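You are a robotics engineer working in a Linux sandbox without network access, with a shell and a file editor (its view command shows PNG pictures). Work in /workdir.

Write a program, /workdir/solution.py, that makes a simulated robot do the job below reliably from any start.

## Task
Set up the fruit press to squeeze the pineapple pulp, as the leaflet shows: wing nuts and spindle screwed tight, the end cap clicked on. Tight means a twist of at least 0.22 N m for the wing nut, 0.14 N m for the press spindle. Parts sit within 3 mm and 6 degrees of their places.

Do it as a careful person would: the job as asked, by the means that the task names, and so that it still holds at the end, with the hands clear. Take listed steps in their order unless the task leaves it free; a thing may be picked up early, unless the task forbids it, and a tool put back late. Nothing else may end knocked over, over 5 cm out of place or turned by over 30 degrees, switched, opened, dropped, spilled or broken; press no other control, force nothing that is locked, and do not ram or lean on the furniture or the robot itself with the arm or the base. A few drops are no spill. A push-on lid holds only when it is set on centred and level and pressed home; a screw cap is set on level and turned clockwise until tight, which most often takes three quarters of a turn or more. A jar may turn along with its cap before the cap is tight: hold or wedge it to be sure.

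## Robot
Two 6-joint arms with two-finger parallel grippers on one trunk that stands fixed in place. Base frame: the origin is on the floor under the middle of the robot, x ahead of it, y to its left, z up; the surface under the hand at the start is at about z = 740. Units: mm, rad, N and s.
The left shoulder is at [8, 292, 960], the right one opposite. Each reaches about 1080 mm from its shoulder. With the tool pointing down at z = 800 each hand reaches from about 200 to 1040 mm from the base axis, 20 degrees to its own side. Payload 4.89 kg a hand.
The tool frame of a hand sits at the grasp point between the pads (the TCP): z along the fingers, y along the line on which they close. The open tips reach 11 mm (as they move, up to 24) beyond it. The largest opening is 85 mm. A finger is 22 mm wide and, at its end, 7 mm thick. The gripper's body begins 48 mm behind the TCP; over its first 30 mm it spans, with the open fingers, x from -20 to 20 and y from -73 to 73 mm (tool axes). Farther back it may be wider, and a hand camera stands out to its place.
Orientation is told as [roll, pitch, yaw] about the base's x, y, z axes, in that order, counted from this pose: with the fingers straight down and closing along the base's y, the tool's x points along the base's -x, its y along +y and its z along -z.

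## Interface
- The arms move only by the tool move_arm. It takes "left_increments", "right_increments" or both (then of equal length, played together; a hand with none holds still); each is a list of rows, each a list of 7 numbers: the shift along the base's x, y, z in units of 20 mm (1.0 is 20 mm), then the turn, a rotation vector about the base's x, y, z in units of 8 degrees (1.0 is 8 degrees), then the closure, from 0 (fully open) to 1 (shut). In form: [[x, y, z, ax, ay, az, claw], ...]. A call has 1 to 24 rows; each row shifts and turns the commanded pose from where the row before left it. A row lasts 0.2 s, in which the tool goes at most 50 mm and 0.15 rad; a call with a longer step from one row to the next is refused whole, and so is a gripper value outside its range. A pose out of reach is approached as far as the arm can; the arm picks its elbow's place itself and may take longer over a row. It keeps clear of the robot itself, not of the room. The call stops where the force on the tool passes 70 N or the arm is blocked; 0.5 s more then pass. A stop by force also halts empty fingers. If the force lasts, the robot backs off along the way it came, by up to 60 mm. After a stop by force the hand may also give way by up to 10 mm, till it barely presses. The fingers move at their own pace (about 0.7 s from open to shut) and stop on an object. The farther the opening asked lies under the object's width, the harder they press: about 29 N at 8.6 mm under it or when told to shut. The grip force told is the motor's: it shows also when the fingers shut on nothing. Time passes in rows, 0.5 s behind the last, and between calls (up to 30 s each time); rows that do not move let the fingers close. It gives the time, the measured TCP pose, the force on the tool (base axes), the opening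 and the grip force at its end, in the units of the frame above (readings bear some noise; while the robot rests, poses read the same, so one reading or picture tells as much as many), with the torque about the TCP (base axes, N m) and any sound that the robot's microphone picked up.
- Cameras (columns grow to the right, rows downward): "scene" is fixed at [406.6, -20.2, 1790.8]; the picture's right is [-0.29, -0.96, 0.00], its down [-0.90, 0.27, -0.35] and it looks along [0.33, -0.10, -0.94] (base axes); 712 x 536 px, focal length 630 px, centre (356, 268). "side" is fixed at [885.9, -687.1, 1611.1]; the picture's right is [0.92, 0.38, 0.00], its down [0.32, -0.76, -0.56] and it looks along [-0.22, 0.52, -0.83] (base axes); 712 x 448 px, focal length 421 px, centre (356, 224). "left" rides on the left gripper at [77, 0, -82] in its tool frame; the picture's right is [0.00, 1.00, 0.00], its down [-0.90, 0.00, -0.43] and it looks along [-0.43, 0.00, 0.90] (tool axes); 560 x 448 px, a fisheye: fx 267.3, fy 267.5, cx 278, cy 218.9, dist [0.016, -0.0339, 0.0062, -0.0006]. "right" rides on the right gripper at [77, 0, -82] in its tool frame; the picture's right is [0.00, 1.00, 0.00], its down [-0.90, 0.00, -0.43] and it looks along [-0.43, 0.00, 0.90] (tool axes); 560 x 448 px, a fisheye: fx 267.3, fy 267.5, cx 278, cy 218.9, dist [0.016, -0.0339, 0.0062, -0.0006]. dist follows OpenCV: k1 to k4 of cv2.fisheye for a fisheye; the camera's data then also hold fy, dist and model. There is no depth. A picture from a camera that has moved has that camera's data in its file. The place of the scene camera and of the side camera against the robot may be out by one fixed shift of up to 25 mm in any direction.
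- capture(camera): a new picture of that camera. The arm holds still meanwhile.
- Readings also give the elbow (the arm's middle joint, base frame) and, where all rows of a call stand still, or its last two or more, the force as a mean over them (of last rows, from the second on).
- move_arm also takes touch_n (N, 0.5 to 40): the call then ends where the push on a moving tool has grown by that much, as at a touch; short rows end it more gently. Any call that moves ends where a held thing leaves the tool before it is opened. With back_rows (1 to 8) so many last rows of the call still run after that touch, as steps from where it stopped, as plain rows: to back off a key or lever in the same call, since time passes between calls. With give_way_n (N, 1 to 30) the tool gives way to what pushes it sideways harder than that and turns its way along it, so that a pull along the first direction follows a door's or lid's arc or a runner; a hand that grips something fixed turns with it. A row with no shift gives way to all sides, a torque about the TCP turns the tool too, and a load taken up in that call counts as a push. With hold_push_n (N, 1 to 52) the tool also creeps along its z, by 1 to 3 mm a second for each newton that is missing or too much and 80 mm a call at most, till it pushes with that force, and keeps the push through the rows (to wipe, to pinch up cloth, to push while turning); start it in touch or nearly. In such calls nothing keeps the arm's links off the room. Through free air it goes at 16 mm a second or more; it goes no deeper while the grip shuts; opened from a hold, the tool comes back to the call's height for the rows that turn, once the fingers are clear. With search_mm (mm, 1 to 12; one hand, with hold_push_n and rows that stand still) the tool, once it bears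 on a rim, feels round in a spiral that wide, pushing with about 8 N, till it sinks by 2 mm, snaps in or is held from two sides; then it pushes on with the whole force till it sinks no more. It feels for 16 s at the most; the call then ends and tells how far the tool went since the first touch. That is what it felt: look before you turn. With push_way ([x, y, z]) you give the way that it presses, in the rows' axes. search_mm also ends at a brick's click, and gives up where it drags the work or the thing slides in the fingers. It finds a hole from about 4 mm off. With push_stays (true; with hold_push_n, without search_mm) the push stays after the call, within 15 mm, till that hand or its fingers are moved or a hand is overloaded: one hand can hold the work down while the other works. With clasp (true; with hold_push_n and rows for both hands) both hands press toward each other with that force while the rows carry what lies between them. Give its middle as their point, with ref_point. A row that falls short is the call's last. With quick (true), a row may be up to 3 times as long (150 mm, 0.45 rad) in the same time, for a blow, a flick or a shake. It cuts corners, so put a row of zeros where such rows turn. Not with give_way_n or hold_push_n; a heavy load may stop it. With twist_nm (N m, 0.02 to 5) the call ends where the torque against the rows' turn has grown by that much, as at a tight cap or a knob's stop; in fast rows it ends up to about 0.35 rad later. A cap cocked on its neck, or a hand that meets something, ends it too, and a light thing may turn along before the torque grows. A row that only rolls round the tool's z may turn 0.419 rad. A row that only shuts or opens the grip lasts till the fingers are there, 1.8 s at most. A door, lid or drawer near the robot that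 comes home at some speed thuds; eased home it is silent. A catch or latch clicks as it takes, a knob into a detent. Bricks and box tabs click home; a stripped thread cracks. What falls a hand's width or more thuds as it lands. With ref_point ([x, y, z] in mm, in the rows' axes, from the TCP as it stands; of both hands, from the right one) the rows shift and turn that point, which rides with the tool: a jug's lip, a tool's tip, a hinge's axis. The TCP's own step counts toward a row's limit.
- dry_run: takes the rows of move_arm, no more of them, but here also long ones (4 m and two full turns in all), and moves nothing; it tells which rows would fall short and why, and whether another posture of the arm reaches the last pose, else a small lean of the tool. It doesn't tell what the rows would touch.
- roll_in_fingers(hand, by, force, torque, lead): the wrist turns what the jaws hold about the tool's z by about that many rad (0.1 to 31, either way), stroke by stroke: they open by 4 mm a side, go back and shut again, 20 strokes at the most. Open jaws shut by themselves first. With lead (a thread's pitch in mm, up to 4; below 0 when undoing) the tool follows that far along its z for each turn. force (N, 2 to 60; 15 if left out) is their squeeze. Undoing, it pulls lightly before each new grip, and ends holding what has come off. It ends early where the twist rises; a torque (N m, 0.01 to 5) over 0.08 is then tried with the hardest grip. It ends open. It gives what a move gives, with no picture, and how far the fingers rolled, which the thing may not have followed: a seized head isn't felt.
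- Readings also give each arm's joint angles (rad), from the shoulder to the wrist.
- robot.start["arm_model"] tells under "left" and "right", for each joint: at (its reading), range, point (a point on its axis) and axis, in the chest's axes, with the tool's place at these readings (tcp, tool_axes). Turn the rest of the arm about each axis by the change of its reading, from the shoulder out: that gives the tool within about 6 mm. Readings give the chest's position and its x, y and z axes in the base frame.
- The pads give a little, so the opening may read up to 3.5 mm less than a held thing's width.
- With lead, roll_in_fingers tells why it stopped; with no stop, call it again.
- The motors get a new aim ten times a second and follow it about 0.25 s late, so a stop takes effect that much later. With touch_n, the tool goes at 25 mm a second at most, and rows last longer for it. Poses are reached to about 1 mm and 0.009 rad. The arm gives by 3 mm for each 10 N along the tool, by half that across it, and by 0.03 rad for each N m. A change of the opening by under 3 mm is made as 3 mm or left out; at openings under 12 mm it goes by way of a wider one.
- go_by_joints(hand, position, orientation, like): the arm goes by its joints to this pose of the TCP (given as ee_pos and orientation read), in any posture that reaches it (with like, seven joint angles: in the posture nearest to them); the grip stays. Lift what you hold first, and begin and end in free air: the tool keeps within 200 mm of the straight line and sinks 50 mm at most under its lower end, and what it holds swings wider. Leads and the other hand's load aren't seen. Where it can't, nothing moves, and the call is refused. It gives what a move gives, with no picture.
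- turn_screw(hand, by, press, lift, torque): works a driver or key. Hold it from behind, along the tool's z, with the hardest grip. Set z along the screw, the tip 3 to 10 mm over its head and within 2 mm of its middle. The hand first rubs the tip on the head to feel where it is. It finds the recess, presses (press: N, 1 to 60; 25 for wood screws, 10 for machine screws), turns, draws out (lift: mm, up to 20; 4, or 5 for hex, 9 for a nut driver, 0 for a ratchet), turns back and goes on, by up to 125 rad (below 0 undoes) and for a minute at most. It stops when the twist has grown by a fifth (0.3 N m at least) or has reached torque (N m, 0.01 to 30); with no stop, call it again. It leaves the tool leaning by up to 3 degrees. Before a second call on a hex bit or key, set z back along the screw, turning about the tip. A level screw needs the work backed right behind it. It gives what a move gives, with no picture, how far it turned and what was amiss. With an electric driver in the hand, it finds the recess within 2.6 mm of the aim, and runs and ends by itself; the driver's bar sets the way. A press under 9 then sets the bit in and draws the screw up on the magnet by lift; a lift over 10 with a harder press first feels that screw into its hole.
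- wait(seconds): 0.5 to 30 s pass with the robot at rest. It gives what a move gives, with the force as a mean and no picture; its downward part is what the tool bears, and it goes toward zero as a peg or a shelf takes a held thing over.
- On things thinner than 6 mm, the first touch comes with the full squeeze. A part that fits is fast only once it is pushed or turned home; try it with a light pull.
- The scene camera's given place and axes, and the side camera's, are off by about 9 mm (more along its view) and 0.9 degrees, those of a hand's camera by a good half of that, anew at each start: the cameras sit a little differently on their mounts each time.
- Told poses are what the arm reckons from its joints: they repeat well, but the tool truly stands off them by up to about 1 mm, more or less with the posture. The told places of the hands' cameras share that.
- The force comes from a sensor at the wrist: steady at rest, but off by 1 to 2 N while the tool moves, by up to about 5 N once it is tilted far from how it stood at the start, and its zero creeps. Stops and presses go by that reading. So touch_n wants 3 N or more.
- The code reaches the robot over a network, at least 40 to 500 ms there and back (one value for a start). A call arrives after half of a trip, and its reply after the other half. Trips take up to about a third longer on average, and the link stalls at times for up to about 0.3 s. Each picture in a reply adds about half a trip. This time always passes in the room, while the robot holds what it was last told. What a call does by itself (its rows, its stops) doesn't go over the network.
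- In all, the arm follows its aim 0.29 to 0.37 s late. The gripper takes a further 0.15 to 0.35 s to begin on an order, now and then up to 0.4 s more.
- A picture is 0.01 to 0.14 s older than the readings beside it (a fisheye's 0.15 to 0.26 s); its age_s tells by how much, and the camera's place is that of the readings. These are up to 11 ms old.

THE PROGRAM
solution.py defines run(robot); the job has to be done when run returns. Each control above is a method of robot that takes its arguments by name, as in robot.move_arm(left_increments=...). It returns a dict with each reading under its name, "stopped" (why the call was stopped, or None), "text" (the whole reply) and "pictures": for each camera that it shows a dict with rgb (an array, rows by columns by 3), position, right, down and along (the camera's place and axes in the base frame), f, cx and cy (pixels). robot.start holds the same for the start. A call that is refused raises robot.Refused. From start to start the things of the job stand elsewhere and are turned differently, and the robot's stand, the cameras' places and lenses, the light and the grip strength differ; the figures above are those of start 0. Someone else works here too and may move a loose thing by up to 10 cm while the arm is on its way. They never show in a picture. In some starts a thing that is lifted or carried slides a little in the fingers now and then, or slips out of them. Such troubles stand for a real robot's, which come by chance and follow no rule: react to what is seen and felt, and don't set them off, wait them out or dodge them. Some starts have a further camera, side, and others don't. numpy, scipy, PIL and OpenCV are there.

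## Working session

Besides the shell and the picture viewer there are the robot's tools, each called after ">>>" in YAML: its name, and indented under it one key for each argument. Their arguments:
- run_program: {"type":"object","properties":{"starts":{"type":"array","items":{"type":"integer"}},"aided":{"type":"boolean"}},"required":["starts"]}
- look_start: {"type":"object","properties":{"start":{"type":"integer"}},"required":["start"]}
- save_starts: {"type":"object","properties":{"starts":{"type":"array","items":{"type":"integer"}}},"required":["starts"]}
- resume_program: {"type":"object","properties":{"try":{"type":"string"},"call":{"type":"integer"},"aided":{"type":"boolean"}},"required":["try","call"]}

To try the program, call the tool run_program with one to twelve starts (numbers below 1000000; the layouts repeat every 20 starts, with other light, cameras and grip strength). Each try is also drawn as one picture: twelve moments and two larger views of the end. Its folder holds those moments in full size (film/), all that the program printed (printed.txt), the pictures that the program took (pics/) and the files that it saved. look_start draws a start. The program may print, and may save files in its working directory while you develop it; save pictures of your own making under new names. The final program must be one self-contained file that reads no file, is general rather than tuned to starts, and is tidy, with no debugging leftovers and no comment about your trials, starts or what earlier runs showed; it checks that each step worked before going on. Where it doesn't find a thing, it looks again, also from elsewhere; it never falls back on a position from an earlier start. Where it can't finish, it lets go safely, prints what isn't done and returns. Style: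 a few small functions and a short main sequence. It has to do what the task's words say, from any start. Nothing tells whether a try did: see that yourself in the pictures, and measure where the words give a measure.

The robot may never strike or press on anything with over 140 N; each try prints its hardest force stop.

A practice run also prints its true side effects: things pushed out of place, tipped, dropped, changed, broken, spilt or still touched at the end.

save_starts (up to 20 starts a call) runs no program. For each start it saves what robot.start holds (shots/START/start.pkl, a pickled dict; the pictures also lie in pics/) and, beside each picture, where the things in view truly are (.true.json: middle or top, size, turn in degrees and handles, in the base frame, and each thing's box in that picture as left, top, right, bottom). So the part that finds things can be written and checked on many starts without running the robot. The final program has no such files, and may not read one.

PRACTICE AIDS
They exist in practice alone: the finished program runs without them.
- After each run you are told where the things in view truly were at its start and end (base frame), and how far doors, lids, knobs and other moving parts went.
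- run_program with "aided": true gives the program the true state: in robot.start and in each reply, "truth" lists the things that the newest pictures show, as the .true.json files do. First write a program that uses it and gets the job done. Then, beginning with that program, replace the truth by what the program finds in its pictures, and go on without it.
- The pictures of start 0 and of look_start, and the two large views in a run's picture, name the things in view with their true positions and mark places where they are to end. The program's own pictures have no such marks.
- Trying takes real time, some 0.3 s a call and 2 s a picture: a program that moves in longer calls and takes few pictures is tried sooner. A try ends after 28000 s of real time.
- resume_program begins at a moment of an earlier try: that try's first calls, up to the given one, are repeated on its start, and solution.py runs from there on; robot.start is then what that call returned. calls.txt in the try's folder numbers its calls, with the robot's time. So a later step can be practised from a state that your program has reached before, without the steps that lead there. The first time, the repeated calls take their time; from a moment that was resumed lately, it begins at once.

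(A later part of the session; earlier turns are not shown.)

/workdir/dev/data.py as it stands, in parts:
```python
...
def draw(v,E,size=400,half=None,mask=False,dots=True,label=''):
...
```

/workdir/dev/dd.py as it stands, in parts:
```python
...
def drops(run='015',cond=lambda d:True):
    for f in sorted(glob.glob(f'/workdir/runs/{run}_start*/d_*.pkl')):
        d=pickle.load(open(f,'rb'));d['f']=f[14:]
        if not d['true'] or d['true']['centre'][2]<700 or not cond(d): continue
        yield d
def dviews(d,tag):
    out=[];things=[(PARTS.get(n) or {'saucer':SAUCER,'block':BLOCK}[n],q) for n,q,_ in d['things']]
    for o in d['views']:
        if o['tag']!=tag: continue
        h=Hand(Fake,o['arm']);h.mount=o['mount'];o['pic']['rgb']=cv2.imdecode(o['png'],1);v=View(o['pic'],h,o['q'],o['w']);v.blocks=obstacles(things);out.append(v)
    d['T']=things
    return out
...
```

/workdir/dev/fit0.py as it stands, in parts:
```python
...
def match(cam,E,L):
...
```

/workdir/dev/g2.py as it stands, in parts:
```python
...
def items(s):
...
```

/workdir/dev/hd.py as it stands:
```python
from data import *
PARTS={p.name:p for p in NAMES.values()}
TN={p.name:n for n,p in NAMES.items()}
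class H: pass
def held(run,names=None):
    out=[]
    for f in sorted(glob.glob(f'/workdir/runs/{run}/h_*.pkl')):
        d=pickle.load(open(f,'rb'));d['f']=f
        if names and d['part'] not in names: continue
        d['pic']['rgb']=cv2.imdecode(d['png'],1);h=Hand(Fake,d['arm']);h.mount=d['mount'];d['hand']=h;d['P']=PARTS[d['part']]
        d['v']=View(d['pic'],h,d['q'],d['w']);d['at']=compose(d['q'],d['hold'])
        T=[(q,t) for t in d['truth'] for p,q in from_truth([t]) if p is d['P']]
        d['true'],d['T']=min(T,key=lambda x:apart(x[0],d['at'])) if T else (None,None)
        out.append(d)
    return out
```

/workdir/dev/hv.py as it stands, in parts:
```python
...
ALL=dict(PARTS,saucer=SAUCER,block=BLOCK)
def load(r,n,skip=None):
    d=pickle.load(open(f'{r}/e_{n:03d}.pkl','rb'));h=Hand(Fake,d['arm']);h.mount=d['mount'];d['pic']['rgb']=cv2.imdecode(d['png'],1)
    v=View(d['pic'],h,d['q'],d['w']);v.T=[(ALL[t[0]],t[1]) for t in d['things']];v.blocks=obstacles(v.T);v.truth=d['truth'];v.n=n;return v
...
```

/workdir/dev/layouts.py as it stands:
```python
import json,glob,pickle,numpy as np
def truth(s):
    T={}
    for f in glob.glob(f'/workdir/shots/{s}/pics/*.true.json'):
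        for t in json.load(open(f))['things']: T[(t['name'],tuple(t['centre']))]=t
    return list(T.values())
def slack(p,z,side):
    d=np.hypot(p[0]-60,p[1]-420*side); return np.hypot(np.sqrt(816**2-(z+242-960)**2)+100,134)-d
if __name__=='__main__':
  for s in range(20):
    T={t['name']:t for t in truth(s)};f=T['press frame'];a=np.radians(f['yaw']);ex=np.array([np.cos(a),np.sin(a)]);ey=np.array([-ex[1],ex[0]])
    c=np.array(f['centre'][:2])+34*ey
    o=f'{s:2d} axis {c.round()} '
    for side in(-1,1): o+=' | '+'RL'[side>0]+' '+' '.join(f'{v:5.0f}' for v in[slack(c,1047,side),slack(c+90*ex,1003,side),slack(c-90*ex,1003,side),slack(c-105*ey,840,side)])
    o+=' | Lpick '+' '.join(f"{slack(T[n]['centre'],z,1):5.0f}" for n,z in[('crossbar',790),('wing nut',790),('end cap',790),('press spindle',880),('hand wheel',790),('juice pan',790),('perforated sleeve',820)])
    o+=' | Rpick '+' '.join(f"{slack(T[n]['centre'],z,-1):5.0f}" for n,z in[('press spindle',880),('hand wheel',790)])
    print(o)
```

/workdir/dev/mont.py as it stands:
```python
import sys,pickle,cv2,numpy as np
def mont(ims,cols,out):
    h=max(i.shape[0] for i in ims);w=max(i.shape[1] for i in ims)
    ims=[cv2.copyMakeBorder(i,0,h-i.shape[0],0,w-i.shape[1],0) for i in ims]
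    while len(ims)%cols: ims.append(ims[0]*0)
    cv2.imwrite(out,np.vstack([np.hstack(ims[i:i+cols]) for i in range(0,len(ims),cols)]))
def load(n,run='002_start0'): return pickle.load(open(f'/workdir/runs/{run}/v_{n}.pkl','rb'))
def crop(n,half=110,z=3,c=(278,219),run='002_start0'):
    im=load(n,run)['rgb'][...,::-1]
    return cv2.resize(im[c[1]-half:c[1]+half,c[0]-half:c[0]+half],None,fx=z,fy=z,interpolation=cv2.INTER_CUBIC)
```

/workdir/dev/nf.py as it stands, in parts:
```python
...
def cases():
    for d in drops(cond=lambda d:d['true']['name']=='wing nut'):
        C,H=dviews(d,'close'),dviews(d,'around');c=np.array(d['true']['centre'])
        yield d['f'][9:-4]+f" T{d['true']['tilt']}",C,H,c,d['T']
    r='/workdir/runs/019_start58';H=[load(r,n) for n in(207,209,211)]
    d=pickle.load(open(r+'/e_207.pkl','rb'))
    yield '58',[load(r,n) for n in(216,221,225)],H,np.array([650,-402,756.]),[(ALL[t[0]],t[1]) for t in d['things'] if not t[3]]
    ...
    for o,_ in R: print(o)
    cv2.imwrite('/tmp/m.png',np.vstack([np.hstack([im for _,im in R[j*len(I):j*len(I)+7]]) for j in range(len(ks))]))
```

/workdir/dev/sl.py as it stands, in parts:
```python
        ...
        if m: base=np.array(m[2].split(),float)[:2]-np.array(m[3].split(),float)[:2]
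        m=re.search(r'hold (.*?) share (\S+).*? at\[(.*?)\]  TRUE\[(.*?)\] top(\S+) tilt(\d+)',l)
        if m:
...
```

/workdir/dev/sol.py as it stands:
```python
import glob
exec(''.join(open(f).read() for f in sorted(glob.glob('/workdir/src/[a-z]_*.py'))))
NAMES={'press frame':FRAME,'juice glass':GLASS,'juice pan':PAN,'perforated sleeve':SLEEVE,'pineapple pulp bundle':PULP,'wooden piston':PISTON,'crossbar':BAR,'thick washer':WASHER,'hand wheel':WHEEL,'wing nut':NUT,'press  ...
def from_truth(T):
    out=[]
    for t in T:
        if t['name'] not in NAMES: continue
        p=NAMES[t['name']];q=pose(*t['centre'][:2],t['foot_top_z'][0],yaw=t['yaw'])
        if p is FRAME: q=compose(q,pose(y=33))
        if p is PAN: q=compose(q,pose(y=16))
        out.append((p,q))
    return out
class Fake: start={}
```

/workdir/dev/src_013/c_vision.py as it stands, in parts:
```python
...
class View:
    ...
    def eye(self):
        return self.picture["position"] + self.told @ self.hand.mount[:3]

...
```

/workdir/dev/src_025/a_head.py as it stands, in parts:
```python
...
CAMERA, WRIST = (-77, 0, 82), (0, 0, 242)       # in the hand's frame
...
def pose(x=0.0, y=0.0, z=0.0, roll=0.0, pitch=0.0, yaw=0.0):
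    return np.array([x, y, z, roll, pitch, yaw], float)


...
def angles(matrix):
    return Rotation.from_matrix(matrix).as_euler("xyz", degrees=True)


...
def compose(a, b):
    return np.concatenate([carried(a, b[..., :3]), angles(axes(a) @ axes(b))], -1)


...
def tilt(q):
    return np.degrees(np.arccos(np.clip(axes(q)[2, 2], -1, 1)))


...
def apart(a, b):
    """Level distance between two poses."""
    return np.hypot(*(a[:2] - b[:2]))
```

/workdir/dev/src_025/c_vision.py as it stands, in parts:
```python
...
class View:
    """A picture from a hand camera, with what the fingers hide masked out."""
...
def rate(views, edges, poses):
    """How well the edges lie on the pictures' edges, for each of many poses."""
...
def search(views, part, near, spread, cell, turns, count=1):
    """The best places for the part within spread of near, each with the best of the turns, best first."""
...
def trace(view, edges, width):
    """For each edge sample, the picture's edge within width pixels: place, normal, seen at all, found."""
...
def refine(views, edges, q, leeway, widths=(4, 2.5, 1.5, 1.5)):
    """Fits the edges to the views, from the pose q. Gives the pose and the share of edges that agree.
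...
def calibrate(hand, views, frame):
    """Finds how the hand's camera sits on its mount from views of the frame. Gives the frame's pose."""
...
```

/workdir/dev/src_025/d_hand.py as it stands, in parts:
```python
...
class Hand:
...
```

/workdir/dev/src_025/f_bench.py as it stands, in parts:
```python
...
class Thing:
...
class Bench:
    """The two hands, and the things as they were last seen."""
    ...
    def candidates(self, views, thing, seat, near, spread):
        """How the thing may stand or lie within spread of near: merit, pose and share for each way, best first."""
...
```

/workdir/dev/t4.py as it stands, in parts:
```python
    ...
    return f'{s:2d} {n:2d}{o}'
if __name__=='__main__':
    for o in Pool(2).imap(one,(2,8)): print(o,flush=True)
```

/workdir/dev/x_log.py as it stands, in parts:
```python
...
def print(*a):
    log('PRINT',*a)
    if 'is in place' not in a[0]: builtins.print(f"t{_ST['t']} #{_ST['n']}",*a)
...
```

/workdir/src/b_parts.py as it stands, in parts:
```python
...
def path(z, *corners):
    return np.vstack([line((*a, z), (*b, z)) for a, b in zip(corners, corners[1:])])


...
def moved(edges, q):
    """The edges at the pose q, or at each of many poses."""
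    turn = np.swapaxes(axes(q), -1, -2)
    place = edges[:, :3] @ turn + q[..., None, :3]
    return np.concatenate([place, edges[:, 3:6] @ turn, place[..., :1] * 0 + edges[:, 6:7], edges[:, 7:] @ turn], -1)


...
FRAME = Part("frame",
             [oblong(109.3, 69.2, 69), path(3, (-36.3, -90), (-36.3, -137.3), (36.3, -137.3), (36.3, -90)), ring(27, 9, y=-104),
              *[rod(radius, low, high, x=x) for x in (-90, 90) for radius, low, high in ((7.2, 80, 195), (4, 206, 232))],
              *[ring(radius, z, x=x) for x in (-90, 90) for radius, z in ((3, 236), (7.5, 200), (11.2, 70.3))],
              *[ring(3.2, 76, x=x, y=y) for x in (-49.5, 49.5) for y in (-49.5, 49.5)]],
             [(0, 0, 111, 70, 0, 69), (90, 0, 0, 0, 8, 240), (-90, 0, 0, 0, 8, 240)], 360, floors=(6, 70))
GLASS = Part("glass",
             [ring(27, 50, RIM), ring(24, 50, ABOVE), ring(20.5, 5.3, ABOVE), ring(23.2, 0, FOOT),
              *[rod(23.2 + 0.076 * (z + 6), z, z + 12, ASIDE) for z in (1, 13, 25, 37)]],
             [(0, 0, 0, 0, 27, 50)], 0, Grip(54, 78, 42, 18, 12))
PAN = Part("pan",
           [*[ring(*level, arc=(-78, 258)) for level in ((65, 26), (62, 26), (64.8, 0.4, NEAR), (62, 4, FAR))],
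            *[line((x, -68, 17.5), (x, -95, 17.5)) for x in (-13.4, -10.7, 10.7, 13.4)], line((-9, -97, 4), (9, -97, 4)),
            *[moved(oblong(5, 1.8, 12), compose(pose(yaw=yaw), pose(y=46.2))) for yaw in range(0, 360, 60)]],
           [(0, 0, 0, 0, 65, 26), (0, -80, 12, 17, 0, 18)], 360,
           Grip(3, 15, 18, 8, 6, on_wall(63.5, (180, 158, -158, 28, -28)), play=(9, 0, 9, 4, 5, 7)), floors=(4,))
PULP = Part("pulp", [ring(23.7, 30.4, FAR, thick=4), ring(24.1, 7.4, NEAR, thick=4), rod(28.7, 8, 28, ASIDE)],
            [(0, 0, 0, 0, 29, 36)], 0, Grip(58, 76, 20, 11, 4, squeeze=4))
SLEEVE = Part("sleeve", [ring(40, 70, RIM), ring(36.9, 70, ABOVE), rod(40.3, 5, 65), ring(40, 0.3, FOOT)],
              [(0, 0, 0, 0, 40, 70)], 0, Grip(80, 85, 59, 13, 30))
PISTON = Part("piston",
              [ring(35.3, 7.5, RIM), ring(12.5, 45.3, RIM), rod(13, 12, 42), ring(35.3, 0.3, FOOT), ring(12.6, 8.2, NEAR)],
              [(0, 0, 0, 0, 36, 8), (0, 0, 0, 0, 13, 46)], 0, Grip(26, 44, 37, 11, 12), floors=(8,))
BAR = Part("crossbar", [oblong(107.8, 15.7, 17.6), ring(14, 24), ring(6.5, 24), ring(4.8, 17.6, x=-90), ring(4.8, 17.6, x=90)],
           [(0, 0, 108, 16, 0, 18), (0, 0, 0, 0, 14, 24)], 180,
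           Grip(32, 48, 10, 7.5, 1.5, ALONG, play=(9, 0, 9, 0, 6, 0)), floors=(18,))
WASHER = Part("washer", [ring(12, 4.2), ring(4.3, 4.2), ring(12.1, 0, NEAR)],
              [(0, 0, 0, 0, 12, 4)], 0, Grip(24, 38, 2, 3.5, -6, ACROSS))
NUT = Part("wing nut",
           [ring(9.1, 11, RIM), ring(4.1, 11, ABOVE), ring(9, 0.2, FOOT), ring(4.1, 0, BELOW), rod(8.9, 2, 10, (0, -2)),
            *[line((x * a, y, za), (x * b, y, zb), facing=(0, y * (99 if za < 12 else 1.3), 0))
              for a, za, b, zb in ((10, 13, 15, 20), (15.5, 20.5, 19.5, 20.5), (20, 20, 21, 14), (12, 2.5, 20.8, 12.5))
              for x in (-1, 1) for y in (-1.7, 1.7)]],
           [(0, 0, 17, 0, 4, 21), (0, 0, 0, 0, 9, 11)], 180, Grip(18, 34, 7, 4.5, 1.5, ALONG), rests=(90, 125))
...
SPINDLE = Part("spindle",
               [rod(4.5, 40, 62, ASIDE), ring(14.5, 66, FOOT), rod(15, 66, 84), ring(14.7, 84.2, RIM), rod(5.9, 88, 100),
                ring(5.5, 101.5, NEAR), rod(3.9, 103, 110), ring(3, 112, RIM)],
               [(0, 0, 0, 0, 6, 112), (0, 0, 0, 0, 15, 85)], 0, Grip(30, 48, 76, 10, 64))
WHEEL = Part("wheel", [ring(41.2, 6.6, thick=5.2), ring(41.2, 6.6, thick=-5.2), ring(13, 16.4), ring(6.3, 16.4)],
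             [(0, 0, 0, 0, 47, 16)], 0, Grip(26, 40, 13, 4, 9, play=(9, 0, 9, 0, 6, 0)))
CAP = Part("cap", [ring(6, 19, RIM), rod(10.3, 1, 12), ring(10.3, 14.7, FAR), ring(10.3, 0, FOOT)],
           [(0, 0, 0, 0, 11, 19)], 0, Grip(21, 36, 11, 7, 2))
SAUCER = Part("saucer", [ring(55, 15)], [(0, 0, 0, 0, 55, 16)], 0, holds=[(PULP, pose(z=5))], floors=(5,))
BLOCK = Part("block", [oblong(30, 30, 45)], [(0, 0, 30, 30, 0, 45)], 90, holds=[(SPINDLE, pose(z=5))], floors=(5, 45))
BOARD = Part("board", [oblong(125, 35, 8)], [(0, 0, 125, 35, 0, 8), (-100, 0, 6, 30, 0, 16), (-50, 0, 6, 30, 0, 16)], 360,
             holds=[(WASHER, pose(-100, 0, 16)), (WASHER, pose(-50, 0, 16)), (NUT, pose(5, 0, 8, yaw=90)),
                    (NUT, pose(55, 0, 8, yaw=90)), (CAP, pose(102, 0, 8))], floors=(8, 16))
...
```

```bash
cd /workdir && cat > dev/cr.py <<'E'
"""crops round a base-frame point from a run's own pictures: cr.py RUN x y z half n1 n2 ..."""
import sys,json,glob,cv2,numpy as np
def proj(j,p):
    R=np.array([j['right'],j['down'],j['along']]);v=R@(np.array(p)-j['position']);r=np.hypot(v[0],v[1]);a=np.arctan2(r,v[2])
    b=a*np.polyval([*j['dist'][::-1],1],a*a);return v[:2]*b/r*(j['f'],j['fy'])+(j['cx'],j['cy']),np.linalg.norm(v)
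if __name__=='__main__':
    run=sys.argv[1];p=list(map(float,sys.argv[2:5]));half=float(sys.argv[5]);ims=[]
    for n in sys.argv[6:]:
        f=glob.glob(f'/workdir/runs/{run}/pics/{n}_*.png')[0];j=json.load(open(f[:-3]+'json'));c,d=proj(j,p);h=half*267/d;z=150/h
        im=cv2.warpAffine(cv2.imread(f),np.array([[z,0,150-z*c[0]],[0,z,150-z*c[1]]]),(300,300),flags=cv2.INTER_CUBIC)
        cv2.putText(im,f'{n} d{d:.0f}',(2,14),0,.5,(255,0,0),1,cv2.LINE_AA);ims.append(im)
    ims+=[ims[0]*0]*(-len(ims)%4);cv2.imwrite('/tmp/m.png',np.vstack([np.hstack(ims[i:i+4]) for i in range(0,len(ims),4)]))
E
python3 dev/cr.py 025_start121 581 -344 757 55 357 365 367 369 375 380 386 392 397 402 408 413; python3 - <<'E'
import json,glob,numpy as np
for f in sorted(glob.glob('/workdir/runs/025_start121/pics/*.json')):
    n=int(f.split('/')[-1][:3])
    if n<350: continue
    j=json.load(open(f));R=np.array([j['right'],j['down'],j['along']]);p=np.array(j['position'])
    zt=-0.43*R[1]+0.9*R[2];xt=-0.9*R[1]-0.43*R[2]
    print(n,np.round(p-77*xt+82*zt),end='; ')
E
```

```text
353 [ 576. -374.  834.]; 357 [ 576. -375.  776.]; 365 [ 562. -394. 1040.]; 367 [ 604. -379. 1040.]; 369 [ 569. -352. 1040.]; 375 [ 706. -406.  820.]; 380 [ 706. -406.  820.]; 386 [ 705. -407.  824.]; 392 [ 565. -347.  844.]; 397 [ 564. -347.  844.]; 402 [ 566. -347.  844.]; 408 [ 542. -343.  839.]; 413 [ 542. -343.  839.]; 419 [ 542. -344.  830.]; 424 [ 693. -233.  839.]; 430 [ 694. -235.  885.]; 434 [ 693. -235.  885.]; 437 [ 540.  399. 1040.]; 439 [ 789.  399. 1039.]; 442 [ 790.  119. 1039.]; 444 [ 540.  119. 1039.]; 447 [ 539. -401. 1041.]; 449 [ 788. -401. 1040.]; 451 [ 789. -121. 1040.]; 453 [ 539. -121. 1040.]; 459 [ 646. -642.  830.]; 464 [ 645. -642.  829.]; 469 [ 646. -644.  829.]; 476 [ 922. -199.  866.];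 481 [ 926. -194.  834.]; 486 [ 926. -194.  834.]; 493 [484. 480. 824.]; 498 [483. 480. 824.]; 503 [485. 479. 824.]; 509 [513. 477. 825.]; 514 [513. 477. 824.]; 519 [513. 476. 824.]; 
```

View /tmp/m.png

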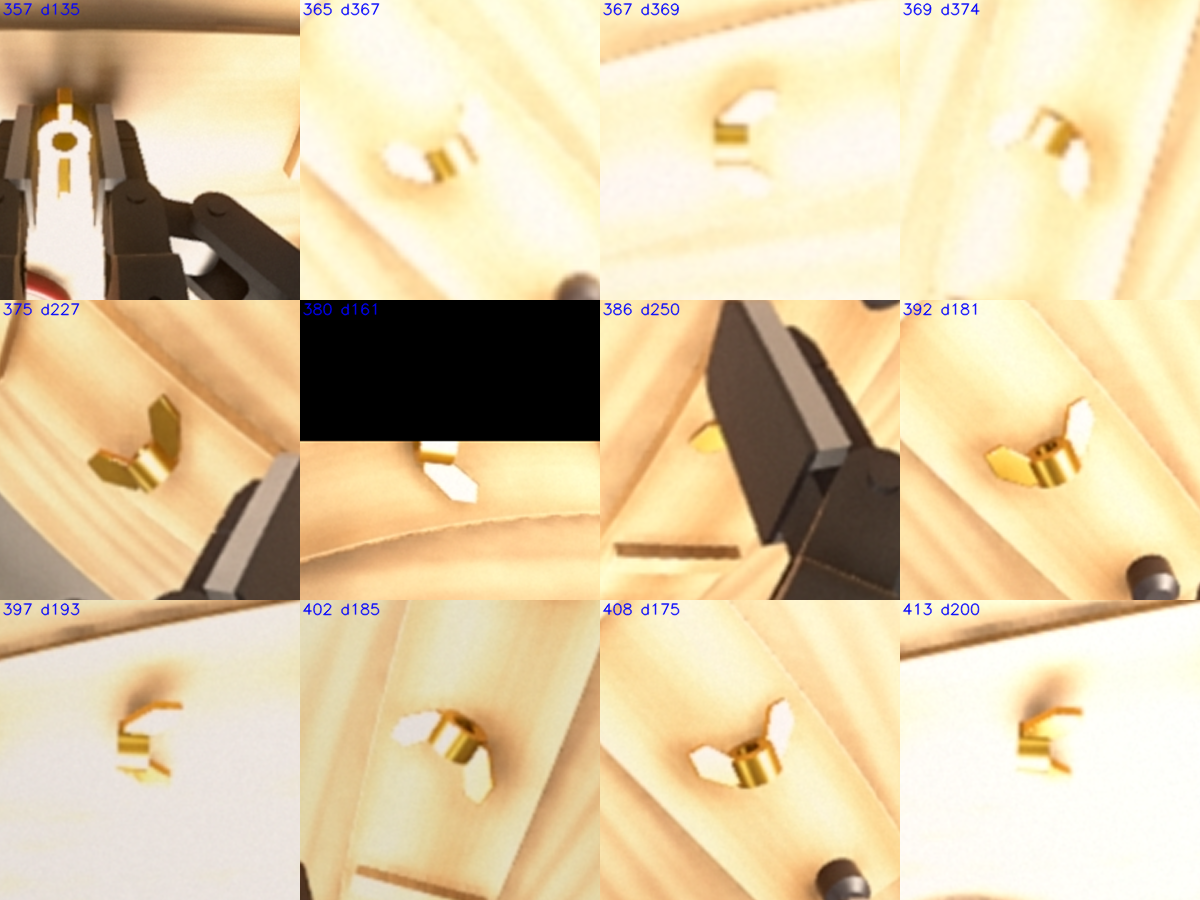

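```bash
cd /workdir && cat dev/nf3.py; echo ----; cat dev/dd.py; echo ----; sed -n 1,20p dev/hv.py; ls runs/025_start121/pics | grep png | head -22 | tr '\n' ' '; ls dev
```

```text
from nf import *
import re
OLD=((10,13,16,20),(16.5,20.5,21,20.5),(21,11,21,20),(13,2.5,21,11))
NEW=((10,13,15,20),(15.5,20.5,19.5,20.5),(20,20,21,14),(12,2.5,20.8,12.5))
def wings(L,soft): return [line((x*a,y,za),(x*b,y,zb),facing=(0,(99 if za<12 else soft)*y/1.7,0)) for x in(-1,1) for y in(-1.7,1.7) for a,za,b,zb in L]
HUB=[ring(9.1,11,RIM),ring(4.1,11,ABOVE),ring(9,.2,NEAR),ring(4.1,0,BELOW),ring(9,0,BELOW)]
HUB1=[ring(9.1,11,RIM),ring(4.1,11,ABOVE),ring(9,.2,FOOT),ring(4.1,0,BELOW)]
HUB3=[ring(9.1,11,(2,1.6)),ring(4.1,11,ABOVE),ring(9,.2,(2,-1.6)),ring(4.1,0,BELOW)]
M={'orig':[ring(9.1,11),ring(4.1,11),ring(9,.2,NEAR)]+wings(OLD,0),'h2old':HUB+wings(OLD,0),'h2new':HUB+wings(NEW,0),'h2new1.5':HUB+wings(NEW,1.5),'h2new2':HUB+wings(NEW,2.2),'h1new1.5':HUB1+wings(NEW,1.5),
   'h3new1.5':HUB3+wings(NEW,1.5),'h3rod':HUB3+wings(NEW,1.5)+[rod(8.9,2,10,(0,-2))]}
Q={'1/d_09 T125':pose(593.4,-391.9,760.7,125,0,55.2),'10/d_09 T127':pose(438.8,-337.5,761.7,126,0,61.9),'13/d_09 T90':pose(522,-360,756,90,-8,43),'3/d_08 T125':pose(576,-318.3,753.5,125,0,51.6),'5/d_08 T125':pose(573,-401.6,761.1,125,0,12.5),'58':pose(650,-408.8,756.6,90,3,180)}
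def ups():
    for r in sorted(glob.glob('/workdir/runs/022_start*')):
        n=0
        for l in open(r+'/log.txt'):
            if m:=re.match(r'#(\d+) capture (left|right)',l): n=int(m[1])
            if m:=re.match(r'   locate wing nut in 1 spread 8 shares \[(.*?)\] \[(.*?)\]',l):
                x,y,z,yaw=map(float,m[2].split());yield load(r,n),pose(x,y,z,yaw=yaw)
def one(k):
    cv2.setNumThreads(1);E=np.vstack(M[k]);o=f'{k:9s}'
    for name,C,H,c,T in CS:
        if name in Q:
            q,s=refine(C+H,E,Q[name],(3,3,3,5,5,5),(2.5,1.5,1.5));o+=f' {s:.2f}/{rate(C+H,E,q[None])[0]:.2f}({q[3]:.0f},{q[4]:.0f})'.replace('0.','.')
    U=np.array([(s,apart(q,q0),abs(q[5]-q0[5])) for v,q0 in ups() for q,s in [refine([v],E,q0+pose(1,-1,yaw=2),(3,3,0,0,0,3))]])
    return o+f' | up n{len(U)} share med {np.median(U[:,0]):.2f} min {U[:,0].min():.2f} shift max {U[:,1].max():.1f} yaw {U[:,2].max():.1f}'
if __name__=='__main__':
    for o in Pool(2).imap(one,M): print(o)
----
from hd import *
def drops(run='015',cond=lambda d:True):
    for f in sorted(glob.glob(f'/workdir/runs/{run}_start*/d_*.pkl')):
        d=pickle.load(open(f,'rb'));d['f']=f[14:]
        if not d['true'] or d['true']['centre'][2]<700 or not cond(d): continue
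        yield d
def dviews(d,tag):
    out=[];things=[(PARTS.get(n) or {'saucer':SAUCER,'block':BLOCK}[n],q) for n,q,_ in d['things']]
    for o in d['views']:
        if o['tag']!=tag: continue
        h=Hand(Fake,o['arm']);h.mount=o['mount'];o['pic']['rgb']=cv2.imdecode(o['png'],1);v=View(o['pic'],h,o['q'],o['w']);v.blocks=obstacles(things);out.append(v)
    d['T']=things
    return out
if __name__=='__main__':
    ims=[]
    for d in drops(cond=lambda d:d['true']['tilt']>8):
        V=dviews(d,'close') or dviews(d,'around');c=np.array(d['true']['centre']);r=max(d['true']['size'])/2+6
        E=np.c_[c+corners((-r,r),(-r,r),(0,))*.85,np.tile([1,0,0,0,0,0,0],(4,1))]
        ims.append(draw(V[0],E,200,dots=False,label=f"{d['f'][9:-4]} t{d['true']['tilt']}"))
    print(len(ims));ims+=[ims[0]*0]*(-len(ims)%7)
    cv2.imwrite('/tmp/m.png',np.vstack([np.hstack(ims[i:i+7]) for i in range(0,len(ims),7)]))
----
from hd import *
import re,sys,collections,sol
from multiprocessing import Pool
ALL=dict(PARTS,saucer=SAUCER,block=BLOCK)
def load(r,n,skip=None):
    d=pickle.load(open(f'{r}/e_{n:03d}.pkl','rb'));h=Hand(Fake,d['arm']);h.mount=d['mount'];d['pic']['rgb']=cv2.imdecode(d['png'],1)
    v=View(d['pic'],h,d['q'],d['w']);v.T=[(ALL[t[0]],t[1]) for t in d['things']];v.blocks=obstacles(v.T);v.truth=d['truth'];v.n=n;return v
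def one(r):
    cv2.setNumThreads(1);caps=[];out=[]
    for l in open(r+'/log.txt'):
        if m:=re.match(r'#(\d+) capture (left|right)',l): caps.append(int(m[1]))
        if m:=re.match(r'   locate (.*) in (\d) spread (8|10) shares \[(.*?)\] \[(.*?)\] moved\[(.*?)\]',l):
            P=PARTS[m[1]]
            if P is FRAME: continue
            V=[load(r,n) for n in caps[-int(m[2]):]];x,y,z,yaw=map(float,m[5].split());mv=list(map(float,m[6].split()))
            near=pose(x-mv[0],y-mv[1],z,yaw=yaw-mv[2]);_,q,s=max(sightings(V,P,near,int(m[3]),6 if m[3]=='8' else 8),key=lambda s:s[0])
            out.append((P.name,m[3],max(map(float,m[4].split())),s,apart(q,pose(x,y)),r[-2:],caps[-1]))
    return out
if __name__=='__main__':
    R=sum(Pool(2).map(one,sorted(glob.glob(f'/workdir/runs/{sys.argv[1]}_start*'))),[]);D=collections.defaultdict(list)
000_left.png 000_right.png 000_scene.png 000_side.png 003_left.png 006_left.png 009_left.png 011_left.png 014_left.png 016_left.png 019_left.png 023_right.png 026_right.png 028_right.png 031_right.png 033_right.png 036_right.png 039_right.png 043_left.png 048_left.png 052_left.png 058_left.png acc.py
c1.py
c2.py
c3.py
cam0.py
cp1.py
cp2.py
cr.py
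data.py
dd.py
dl.py
e1.py
e2.py
e3.py
e4.py
e5.py
e6.py
e7.py
ed.py
f1.py
f2.py
f3.py
f4.py
f5.py
fit0.py
fix0.pkl
g1.py
g2.py
geo.py
h1.py
hd.py
hv.py
ih.py
ihs.py
k1.py
l2.py
layouts.py
lib0.py
lib1.py
m.sh
mont.py
mounts.pkl
mounts_best.pkl
mounts_joint.pkl
nf.py
nf2.py
nf3.py
p1.py
rc.py
rcs.py
rcv.py
s.sh
sl.py
sl2.py
sol.py
solution_016.py
solution_023.py
solution_025.py
sp.py
sp2.py
sp3.py
src_013
src_015
src_016b
src_017
src_022
src_023
src_025
t1.py
t2.py
t3.py
t4.py
tb.py
tb2.py
tq.py
v1.py
v2.py
v3.py
v4.py
v5.pkl
v5.py
v6.py
v7.py
view_cap94.png
x_collect.py
x_drop.py
x_log.py
x_nut.py
x_truth.py
z1.py
```

```bash
cd /workdir/dev && export OMP_NUM_THREADS=1 && cat > cl.py <<'E'
"""views from a clean run's own pictures"""
from data import *
import json
def cview(run,n,hand,w=85):
    f=glob.glob(f'/workdir/runs/{run}/pics/{n:03d}_*.png')[0];j=json.load(open(f[:-3]+'json'));j['rgb']=cv2.imread(f)[...,::-1].copy()
    R=np.array([j['right'],j['down'],j['along']]);zt=-0.43*R[1]+0.9*R[2];xt=-0.9*R[1]-0.43*R[2];zt/=np.linalg.norm(zt);xt/=np.linalg.norm(xt)
    M=np.array([-xt,np.cross(-zt,-xt),-zt]).T;q=np.r_[np.array(j['position'])-M@CAMERA,angles(M)]
    return View(j,hand,q,w)
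def nums(run,arm): return sorted(int(f.split('/')[-1][:3]) for f in glob.glob(f'/workdir/runs/{run}/pics/*_{arm}.png'))[1:]
def chand(run,arm,frame):
    h=Hand(Fake,arm);V=[cview(run,n,h) for n in nums(run,arm)[:7]];q=compose(frame,pose(y=33))
    calibrate(h,V[4:]+[v for v in V[:4] if apart(v.q,q)<330],q);return h
E
cat > nf4.py <<'E'
from cl import *
import time
np.set_printoptions(suppress=True,precision=1)
run='025_start121';h=chand(run,'right',pose(661,0,740,yaw=-89));print(h.mount)
c=np.array([581,-344,757.]);V={n:cview(run,n,h) for n in(365,367,369,375,392,397,402,408,413,419)}
q0=compose(pose(*c,-90,17,-10),-NUT.middle);best=[]
for roll in(90,-90):
  for p in(17,-17):
    q,s=refine([V[392],V[402],V[408]],NUT.edges,compose(pose(*c,roll,p,-10),-NUT.middle),(3,3,3,5,5,5));best.append((s,q));print(roll,p,q,round(s,2))
s,q=max(best,key=lambda b:b[0])
for n,v in V.items():
    t=trace(v,moved(NUT.edges,q),1.5);print(n,t[2].sum(),t[3].sum(),round(refine([v],NUT.edges,q,(.3,.3,.3,0,0,0),(1.5,))[1],2),round(rate([v],NUT.edges,q[None])[0],2))
b=Bench(Fake);th=Thing(NUT,pose(578,-375,748,yaw=5));b.things=[Thing(BOARD,pose(573,-320,740,yaw=-85)),Thing(CAP,pose(582,-422,748)),Thing(BLOCK,pose(719,-194,740,yaw=-115)),Thing(WHEEL,pose(729,-401,740)),th];seat=pose(695,-90,971)
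show=lambda F:print(*[f'{m:.2f}/{sh:.2f}{compose(q,NUT.middle)[:3].round()}t{tilt(q):.0f}' for m,q,sh in F[:6]])
H=[V[n] for n in(365,367,369)];show(b.candidates(H,th,seat,pose(578,-375),140))
show(b.candidates([V[n] for n in(392,397,402)]+H,th,seat,pose(565,-347),22))
show(b.candidates([V[n] for n in(392,397,402)],th,seat,pose(565,-347),22))
cv2.imwrite('/tmp/m.png',np.hstack([draw(V[n],moved(NUT.edges,q)[trace(V[n],moved(NUT.edges,q),1.5)[2]],300) for n in(392,397,402,367)]))
E
time python3 nf4.py
```

```text
[-0.6  0.2  3.5 -0.1  0.4  0. ]
90 17 [ 583.1 -335.8  756.5   81.3   -5.4  -11.5] 0.23
90 -17 [ 583.9 -335.5  756.7   81.9  -29.2  -10.2] 0.23
-90 17 [ 578.2 -354.8  756.7  -91.1   17.8  -10.1] 0.58
-90 -17 [ 578.2 -354.8  756.7  -91.    17.9  -10.3] 0.56
365 101 68 0.57 0.27
367 103 69 0.56 0.22
369 103 77 0.62 0.33
375 104 66 0.47 0.27
392 102 80 0.64 0.51
397 103 62 0.52 0.45
402 102 80 0.62 0.59
408 102 70 0.59 0.54
413 86 62 0.63 0.44
419 102 74 0.6 0.56
0.95/0.60[ 707. -407.  744.]t107 0.94/0.53[ 564. -346.  758.]t95 0.85/0.50[ 561. -336.  757.]t94 0.64/0.45[ 543. -345.  758.]t0 0.63/0.41[ 577. -346.  758.]t0 0.62/0.43[ 543. -347.  766.]t0
0.81/0.44[ 564. -344.  755.]t87 0.70/0.39[ 561. -335.  757.]t93 0.65/0.39[ 589. -349.  756.]t86 0.53/0.25[ 572. -346.  766.]t96 0.48/0.29[ 575. -348.  762.]t50 0.46/0.32[ 575. -347.  758.]t57
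0.83/0.55[ 580. -344.  756.]t90 0.71/0.39[ 563. -342.  749.]t87 0.67/0.42[ 564. -343.  756.]t88 0.55/0.30[ 578. -346.  756.]t84 0.44/0.28[ 566. -338.  761.]t32 0.43/0.27[ 575. -348.  762.]t43
real	0m49.162s
user	0m48.815s
sys	0m0.468s
```

View /tmp/m.png

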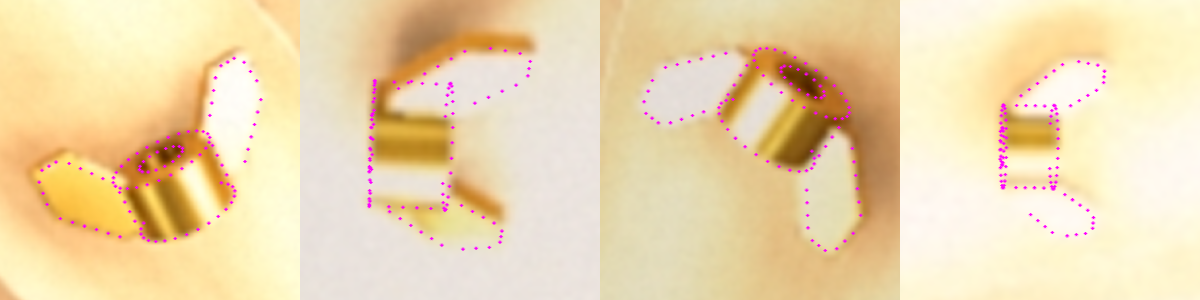

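```bash
cd /workdir/dev && export OMP_NUM_THREADS=1 && python3 - <<'E'
import json,glob,numpy as np
for f in sorted(glob.glob('/workdir/runs/023_start107/pics/*.json'))[-44:]:
    n=int(f.split('/')[-1][:3])
    j=json.load(open(f));R=np.array([j['right'],j['down'],j['along']]);p=np.array(j['position'])
    zt=-0.43*R[1]+0.9*R[2];xt=-0.9*R[1]-0.43*R[2]
    print(n,f[-9:-5][0],np.round(p-77*xt+82*zt).astype(int),end='; ')
E
python3 -c "
from layouts import truth
for t in truth(7): print(t['name'],t['centre'],t['yaw'],end='; ')"; grep -h -E 'SPOILED|candidates' ../runs/024_start{0,3,9,12,17}/log.txt | sed -e 's/   candidates wing nut spread//' -e 's/ top.*tilt/ t/' | awk '/SPOILED/{n=0;print;next} n++<3{print $1,$3,$4,$5,$6,$7,$8}' | cut -c1-110
```

```text
253 i [ 430 -269  837]; 257 i [ 431 -269  780]; 260 i [ 651  -92 1040]; 262 i [ 663 -181 1040]; 264 i [ 627 -142 1020]; 270 i [ 627 -142 1037]; 272 i [ 692 -103 1040]; 274 i [ 438 -323  833]; 278 i [ 439 -323  776]; 286 i [ 423 -343 1040]; 288 i [ 462 -325 1041]; 290 i [ 427 -300 1039]; 296 i [ 427 -297  838]; 301 i [ 427 -296  839]; 307 i [ 427 -298  838]; 313 i [ 403 -289  844]; 318 i [ 405 -289  844]; 324 i [ 403 -289  834]; 329 i [ 420 -431  845]; 335 i [ 418 -431  843]; 340 i [ 418 -432  844]; 346 i [ 404 -370  825]; 351 i [ 404 -370  835]; 357 i [ 404 -370  825]; 360 l [ 541  400 1039]; 362 l [ 790  402 1039]; 364 l [ 790  121 1039]; 366 l [ 540  122 1039]; 369 i [ 541 -400 1040]; 371 i [ 792 -400 1039]; 374 i [ 792 -120 1040]; 376 i [ 541 -120 1040]; 383 i [ 768 -259  854]; 388 i [ 765 -260  830]; 394 i [ 768 -259  851]; 401 i [ 765 -445  842]; 406 i [ 763 -443  825]; 413 i [ 763 -444  845]; 419 i [ 769 -301  848]; 424 i [ 769 -301  826]; 430 i [ 769 -301  830]; 436 i [ 772 -170  857]; 441 i [ 771 -171  834]; 447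 i [ 771 -171  834]; press frame [586.0, -54.0, 858.0] -87.0; juice glass [400.0, -114.0, 765.0] -15.0; juice pan [624.0, 189.0, 753.0] 0.0; perforated sleeve [771.0, 170.0, 775.0] 24.0; pineapple pulp bundle [481.0, 245.0, 763.0] -97.0; wooden piston [440.0, 373.0, 763.0] 127.0; crossbar [556.0, -356.0, 752.0] -78.0; thick washer [421.0, -220.0, 758.0] -81.0; thick washer [428.0, -269.0, 758.0] -81.0; hand wheel [681.0, -402.0, 748.0] 3.0; wing nut [436.0, -324.0, 758.0] 9.0; wing nut [444.0, -373.0, 758.0] 9.0; press spindle [651.0, -287.0, 801.0] -113.0; end cap [451.0, -420.0, 757.0] -81.0; small saucer [481.0, 245.0, 748.0] -97.0; spindle block [651.0, -287.0, 762.0] -113.0; SPOILED wing nut  TRUE[548.0 -409.0 741.0 21.0] t90
140 1.07/0.65[549 -409 756]t92 0.87/0.55[537 -420 758]t88
22 0.97/0.61[548 -409 757]t93 0.68/0.43[556 -402 746]t86
140 0.93/0.52[553 -408 756]t89 0.84/0.52[545 -407 756]t87
SPOILED wing nut  TRUE[573.0 -456.0 740.0 4.0] t90
140 0.83/0.52[573 -455 756]t89 0.81/0.47[567 -454 759]t85
22 0.78/0.52[573 -455 757]t89 0.75/0.48[578 -459 755]t93
22 0.80/0.55[561 -338 756]t110 0.74/0.50[559 -326 751]t66
SPOILED wing nut  TRUE[565.0 -403.0 741.0 12.0] t90
140 0.92/0.59[574 -452 755]t91 0.80/0.48[566 -453 761]t93
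22 0.78/0.50[574 -452 756]t90 0.63/0.38[587 -432 751]t92
22 0.67/0.39[509 -348 753]t104 0.67/0.39[509 -348 753]t103
SPOILED wing nut  TRUE[511.0 -458.0 741.0 -164.0] t90
140 0.95/0.61[511 -456 751]t83 0.89/0.61[607 -356 744]t78
22 0.90/0.58[511 -457 756]t93 0.76/0.46[501 -459 749]t93
140 0.93/0.58[512 -458 756]t90 0.78/0.43[512 -450 757]t87
SPOILED wing nut  TRUE[574.0 -516.0 734.0 18.0] t125
140 0.98/0.61[574 -516 745]t124 0.77/0.45[583 -495 749]t85
22 0.92/0.58[575 -516 747]t124 0.68/0.49[572 -508 753]t53
140 0.97/0.60[574 -516 747]t120 0.84/0.49[572 -521 750]t85
SPOILED wing nut  TRUE[508.0 -463.0 748.0 168.0] t0
140 1.14/0.68[509 -462 758]t0 1.06/0.70[509 -462 758]t0
22 1.15/0.71[509 -462 758]t0 1.06/0.72[509 -462 758]t2
SPOILED wing nut  TRUE[643.0 -386.0 741.0 -9.0] t90
140 1.06/0.69[642 -386 758]t90 0.98/0.68[642 -386 757]t90
22 1.04/0.68[642 -386 757]t90 0.96/0.66[642 -386 757]t90
140 0.92/0.56[642 -386 757]t87 0.87/0.56[642 -386 757]t87
SPOILED wing nut  TRUE[627.0 -448.0 741.0 -178.0] t90
140 0.92/0.56[626 -448 757]t84 0.86/0.55[626 -448 758]t86
22 0.84/0.53[626 -448 757]t88 0.81/0.48[610 -442 750]t97
22 0.63/0.48[601 -325 758]t3 0.62/0.40[613 -341 763]t93
SPOILED wing nut  TRUE[500.0 -356.0 741.0 -168.0] t90
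140 0.87/0.55[494 -356 761]t91 0.84/0.52[508 -351 757]t91
22 0.92/0.60[500 -356 756]t92 0.67/0.37[485 -363 765]t87
140 0.90/0.52[491 -363 763]t88 0.78/0.43[498 -359 770]t92
SPOILED wing nut  TRUE[487.0 -433.0 742.0 44.0] t125
140 0.88/0.54[487 -419 747]t94 0.82/0.41[483 -429 756]t94
22 0.96/0.59[487 -433 756]t123 0.79/0.46[472 -439 753]t95
SPOILED wing nut  TRUE[514.0 -399.0 741.0 -12.0] t90
140 0.98/0.64[513 -399 756]t87 0.77/0.44[498 -393 759]t95
22 1.00/0.64[513 -399 756]t91 0.60/0.29[500 -392 764]t92
140 0.86/0.51[512 -398 756]t93 0.77/0.41[504 -394 757]t89
SPOILED wing nut  TRUE[543.0 -378.0 740.0 15.0] t90
140 1.26/0.92[544 -378 755]t93 0.76/0.56[553 -371 750]t0
22 0.96/0.64[543 -378 756]t93 0.63/0.37[562 -369 749]t91
140 1.05/0.68[544 -378 756]t91 0.97/0.71[536 -331 756]t97
SPOILED wing nut  TRUE[533.0 -431.0 742.0 174.0] t125
140 0.95/0.70[535 -330 753]t106 0.95/0.49[533 -431 754]t118
22 0.75/0.50[533 -330 755]t112 0.74/0.48[534 -319 749]t78
22 0.94/0.52[533 -431 756]t123 0.90/0.54[533 -431 756]t123
SPOILED wing nut  TRUE[581.0 -429.0 734.0 -36.0] t125
140 1.14/0.69[581 -429 748]t117 0.81/0.49[577 -426 746]t89
22 0.97/0.54[581 -429 748]t121 0.68/0.43[565 -417 747]t92
```

```bash
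cd /workdir/dev && export OMP_NUM_THREADS=1 && cat > ns.py <<'E'
"""test set of fallen nuts"""
from cl import *
from dd import drops,dviews
from hv import load,ALL
from multiprocessing import Pool
import re,sys,sol,time,os
np.set_printoptions(suppress=True,precision=1)
def cases():
    for r in sorted(glob.glob('/workdir/runs/024_start*')):
        caps=[];want=False
        for l in open(r+'/log.txt'):
            if m:=re.match(r'#(\d+) capture (left|right)',l): caps.append(int(m[1]))
            if l.startswith('SPOILED'): want=not l.strip().endswith('tilt0');m=re.search(r'TRUE\[(.*?)\] top(\S+) tilt(\d+)',l);x,y,z,_=map(float,m[1].split());c=np.array([x,y,(z+float(m[2]))/2]);t=m[3]
            if want and 'spread 140' in l: H=caps[-3:]
            if want and 'spread 22' in l:
                C=[load(r,n) for n in caps[-3:]]
                if apart(C[0].q,c)<25:
                    d=pickle.load(open(f'{r}/e_{H[0]:03d}.pkl','rb'));want=False
                    yield f'{r[23:]}/{H[0]} t{t}',[load(r,n) for n in H],C,c,[(ALL[t[0]],t[1]) for t in d['things'] if not t[3]]
    for d in drops(cond=lambda d:d['true']['name']=='wing nut'):
        C,H=dviews(d,'close'),dviews(d,'around');c=np.array(d['true']['centre'])
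        if C and (d['true']['tilt']>8 or d['f'][9] in '07'): yield d['f'][9:-4]+f" t{d['true']['tilt']}",H,C,c,[(p,q) for p,q in d['T'] if not(p.name=='wing nut' and apart(q,c)<8)]
    r='/workdir/runs/019_start58';d=pickle.load(open(r+'/e_207.pkl','rb'))
    yield '58',[load(r,n) for n in(207,209,211)],[load(r,n) for n in(216,221,225)],np.array([650,-402,756.]),[(ALL[t[0]],t[1]) for t in d['things'] if not t[3]]
    run='025_start121';h=chand(run,'right',pose(661,0,740,yaw=-89));B=pose(573,-320,740,yaw=-85)
    T=[(BOARD,B),(CAP,pose(582,-422,748)),(BLOCK,pose(719,-194,740,yaw=-115)),(WHEEL,pose(729,-401,740))]
    yield '121',[cview(run,n,h) for n in(365,367,369)],[cview(run,n,h) for n in(392,397,402)],np.array([581,-344,757.]),T
    run='023_start107';h=chand(run,'right',pose(586,-54,740,yaw=-87));B=pose(437,-319,740,yaw=-81)
    T=[(BOARD,B),(CAP,pose(451,-420,748)),(NUT,pose(444,-373,748,yaw=9)),(BLOCK,pose(651,-287,740,yaw=-113)),(WHEEL,pose(681,-402,740))]
    yield '107',[cview(run,n,h) for n in(286,288,290)],[cview(run,n,h) for n in(296,301,307)],np.array([427,-297,756.]),T
def pack(V): return [(v.picture,v.hand.name,v.hand.mount,v.q,v.free,v.blocks) for v in V]
def unpack(L):
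    V=[]
    for pic,arm,mount,q,free,blocks in L:
        h=Hand(Fake,arm);h.mount=mount;v=View(pic,h,q,85);v.free=free.copy();v.blocks=blocks;V.append(v)
    return V
if not os.path.exists('/workdir/dev/ns.pkl'):
    pickle.dump([(n,pack(H),pack(C),c,[(p.name,q) for p,q in T]) for n,H,C,c,T in cases()],open('/workdir/dev/ns.pkl','wb'))
CS=pickle.load(open('/workdir/dev/ns.pkl','rb'));BY={p.name:p for p in(FRAME,GLASS,PAN,PULP,SLEEVE,PISTON,BAR,WASHER,NUT,SPINDLE,WHEEL,CAP,SAUCER,BLOCK,BOARD)}
def setup(i):
    name,H,C,c,T=CS[i];b=Bench(Fake);th=Thing(NUT,pose(*c[:2]+(15,-20),748,yaw=[q[5] for n,q in T if n=='board'][0]+90));b.things=[Thing(BY[n],q) for n,q in T]+[th]
    return name,unpack(H),unpack(C),c,b,th,pose(0,0,962)
def verdict(F,c):
    mid=lambda q:compose(q,NUT.middle)[:3];ok=lambda f:np.linalg.norm(mid(f[1])-c)<4
    G=[f for f in F if ok(f)];B=[f for f in F if not ok(f)];s=lambda f:f'{f[0]:.2f}/{f[2]:.2f} t{tilt(f[1]):3.0f}'.replace('0.','.')
    return ('OK ' if F and ok(F[0]) and F[0][0]>.7 and F[0][2]>.5 else 'ok?' if F and ok(F[0]) else 'BAD')+f" true {s(G[0]) if G else '   --       '} false {s(B[0])+' d%.0f'%np.linalg.norm(mid(B[0][1])-c) if B else '--'}"
def one(i):
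    cv2.setNumThreads(1);name,H,C,c,b,th,seat=setup(i);o=f'{name:13s}';mode=sys.argv[1]
    if 'h' in mode:
        U=[]
        for s in b.candidates(H,th,seat,th.q,140):
            if all(apart(compose(s[1],NUT.middle),u)>20 for u in U): U.append(compose(s[1],NUT.middle))
        o+=f' rank {[(j,round(apart(u,c))) for j,u in enumerate(U) if apart(u,c)<20][:1]}'
    near=pose(*np.mean([v.q[:2] for v in C],0))
    if 'a' in mode: o+=' | '+verdict(b.candidates(C+H,th,seat,near,22),c)
    if 'c' in mode: o+=' | '+verdict(b.candidates(C,th,seat,near,22),c)
    return o
if __name__=='__main__':
    for o in Pool(2).imap(one,range(len(CS))): print(o,flush=True)
E
time timeout 560 python3 ns.py ac
```

```text
0/48 t90      | OK  true .97/.61 t 93 false .67/.37 t 85 d17 | OK  true .90/.59 t 93 false .61/.38 t 80 d14
0/210 t90     | OK  true .79/.52 t 88 false .61/.33 t 95 d17 | BAD true    --        false .61/.34 t 84 d13
12/48 t90     | OK  true .92/.59 t 92 false .67/.36 t 87 d18 | OK  true .92/.60 t 92 false .61/.31 t114 d12
12/178 t125   | OK  true .96/.59 t123 false .68/.35 t 92 d16 | OK  true .93/.59 t123 false .69/.39 t104 d16
12/236 t90    | OK  true .98/.64 t 90 false .64/.37 t 93 d8 | OK  true .94/.62 t 91 false .60/.36 t 98 d9
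17/48 t90     | OK  true .95/.64 t 93 false .64/.41 t  0 d17 | OK  true .86/.55 t 93 false .66/.43 t136 d10
17/180 t125   | OK  true .94/.51 t124 false .67/.44 t 86 d27 | OK  true .91/.53 t124 false .56/.32 t 89 d25
17/252 t125   | OK  true .97/.55 t121 false .67/.43 t 95 d16 | ok? true .84/.47 t123 false .67/.39 t108 d27
3/48 t90      | OK  true .90/.57 t 92 false .77/.47 t 93 d13 | OK  true .84/.54 t 92 false .63/.36 t 91 d8
3/168 t125    | OK  true .94/.59 t124 false .66/.47 t 52 d10 | OK  true .83/.54 t124 false .67/.41 t 77 d26
5/48 t90      | OK  true .89/.54 t 93 false .73/.44 t 95 d13 | OK  true .83/.53 t 93 false .67/.41 t134 d8
5/214 t90     | OK  true .93/.57 t 91 false .67/.41 t 89 d19 | OK  true .94/.63 t 91 false .64/.40 t 76 d22
9/48 t90      | OK  true 1.04/.68 t 90 false .62/.36 t 93 d10 | OK  true .97/.65 t 90 false .68/.44 t121 d10
9/165 t90     | OK  true .83/.52 t 89 false .75/.42 t 97 d19 | OK  true .83/.54 t 89 false .65/.39 t 71 d15
0/d_08 t0     | OK  true 1.14/.71 t  0 false .78/.40 t  0 d9 | OK  true 1.20/.79 t  0 false .71/.45 t  0 d8
0/d_09 t43    | OK  true .91/.69 t 45 false .89/.67 t136 d10 | OK  true .85/.67 t 44 false .73/.46 t114 d28
1/d_09 t125   | OK  true 1.04/.70 t123 false .69/.45 t 96 d16 | BAD true    --        false .84/.57 t 76 d17
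10/d_09 t127  | OK  true 1.02/.67 t125 false .68/.41 t 95 d12 | BAD true    --        false .81/.45 t 92 d12
13/d_09 t90   | OK  true .89/.55 t 90 false .82/.51 t 89 d20 | BAD true    --        false .74/.43 t 79 d18
3/d_08 t125   | OK  true 1.09/.70 t124 false .78/.49 t 86 d10 | OK  true 1.09/.71 t126 false .89/.62 t 84 d10
5/d_08 t125   | OK  true 1.12/.62 t125 false .64/.39 t 90 d22 | OK  true 1.02/.60 t125 false .68/.44 t 87 d13
7/d_08 t0     | OK  true 1.08/.67 t  0 false .76/.41 t  0 d9 | OK  true 1.25/.81 t  0 false .71/.47 t104 d24
7/d_09 t0     | OK  true 1.07/.65 t  0 false .75/.45 t  0 d8 | OK  true 1.17/.74 t  0 false .74/.48 t  0 d8
58            | OK  true .86/.53 t 91 false .60/.32 t 90 d14 | OK  true .87/.55 t 91 false .62/.41 t 84 d4
121           | BAD true    --        false .81/.44 t 87 d17 | OK  true .83/.55 t 90 false .73/.41 t 86 d17
107           | OK  true 1.12/.66 t125 false .70/.37 t 89 d14 | OK  true 1.06/.64 t124 false .63/.36 t 91 d22
real	5m59.664s
user	11m39.843s
sys	0m0.849s
```

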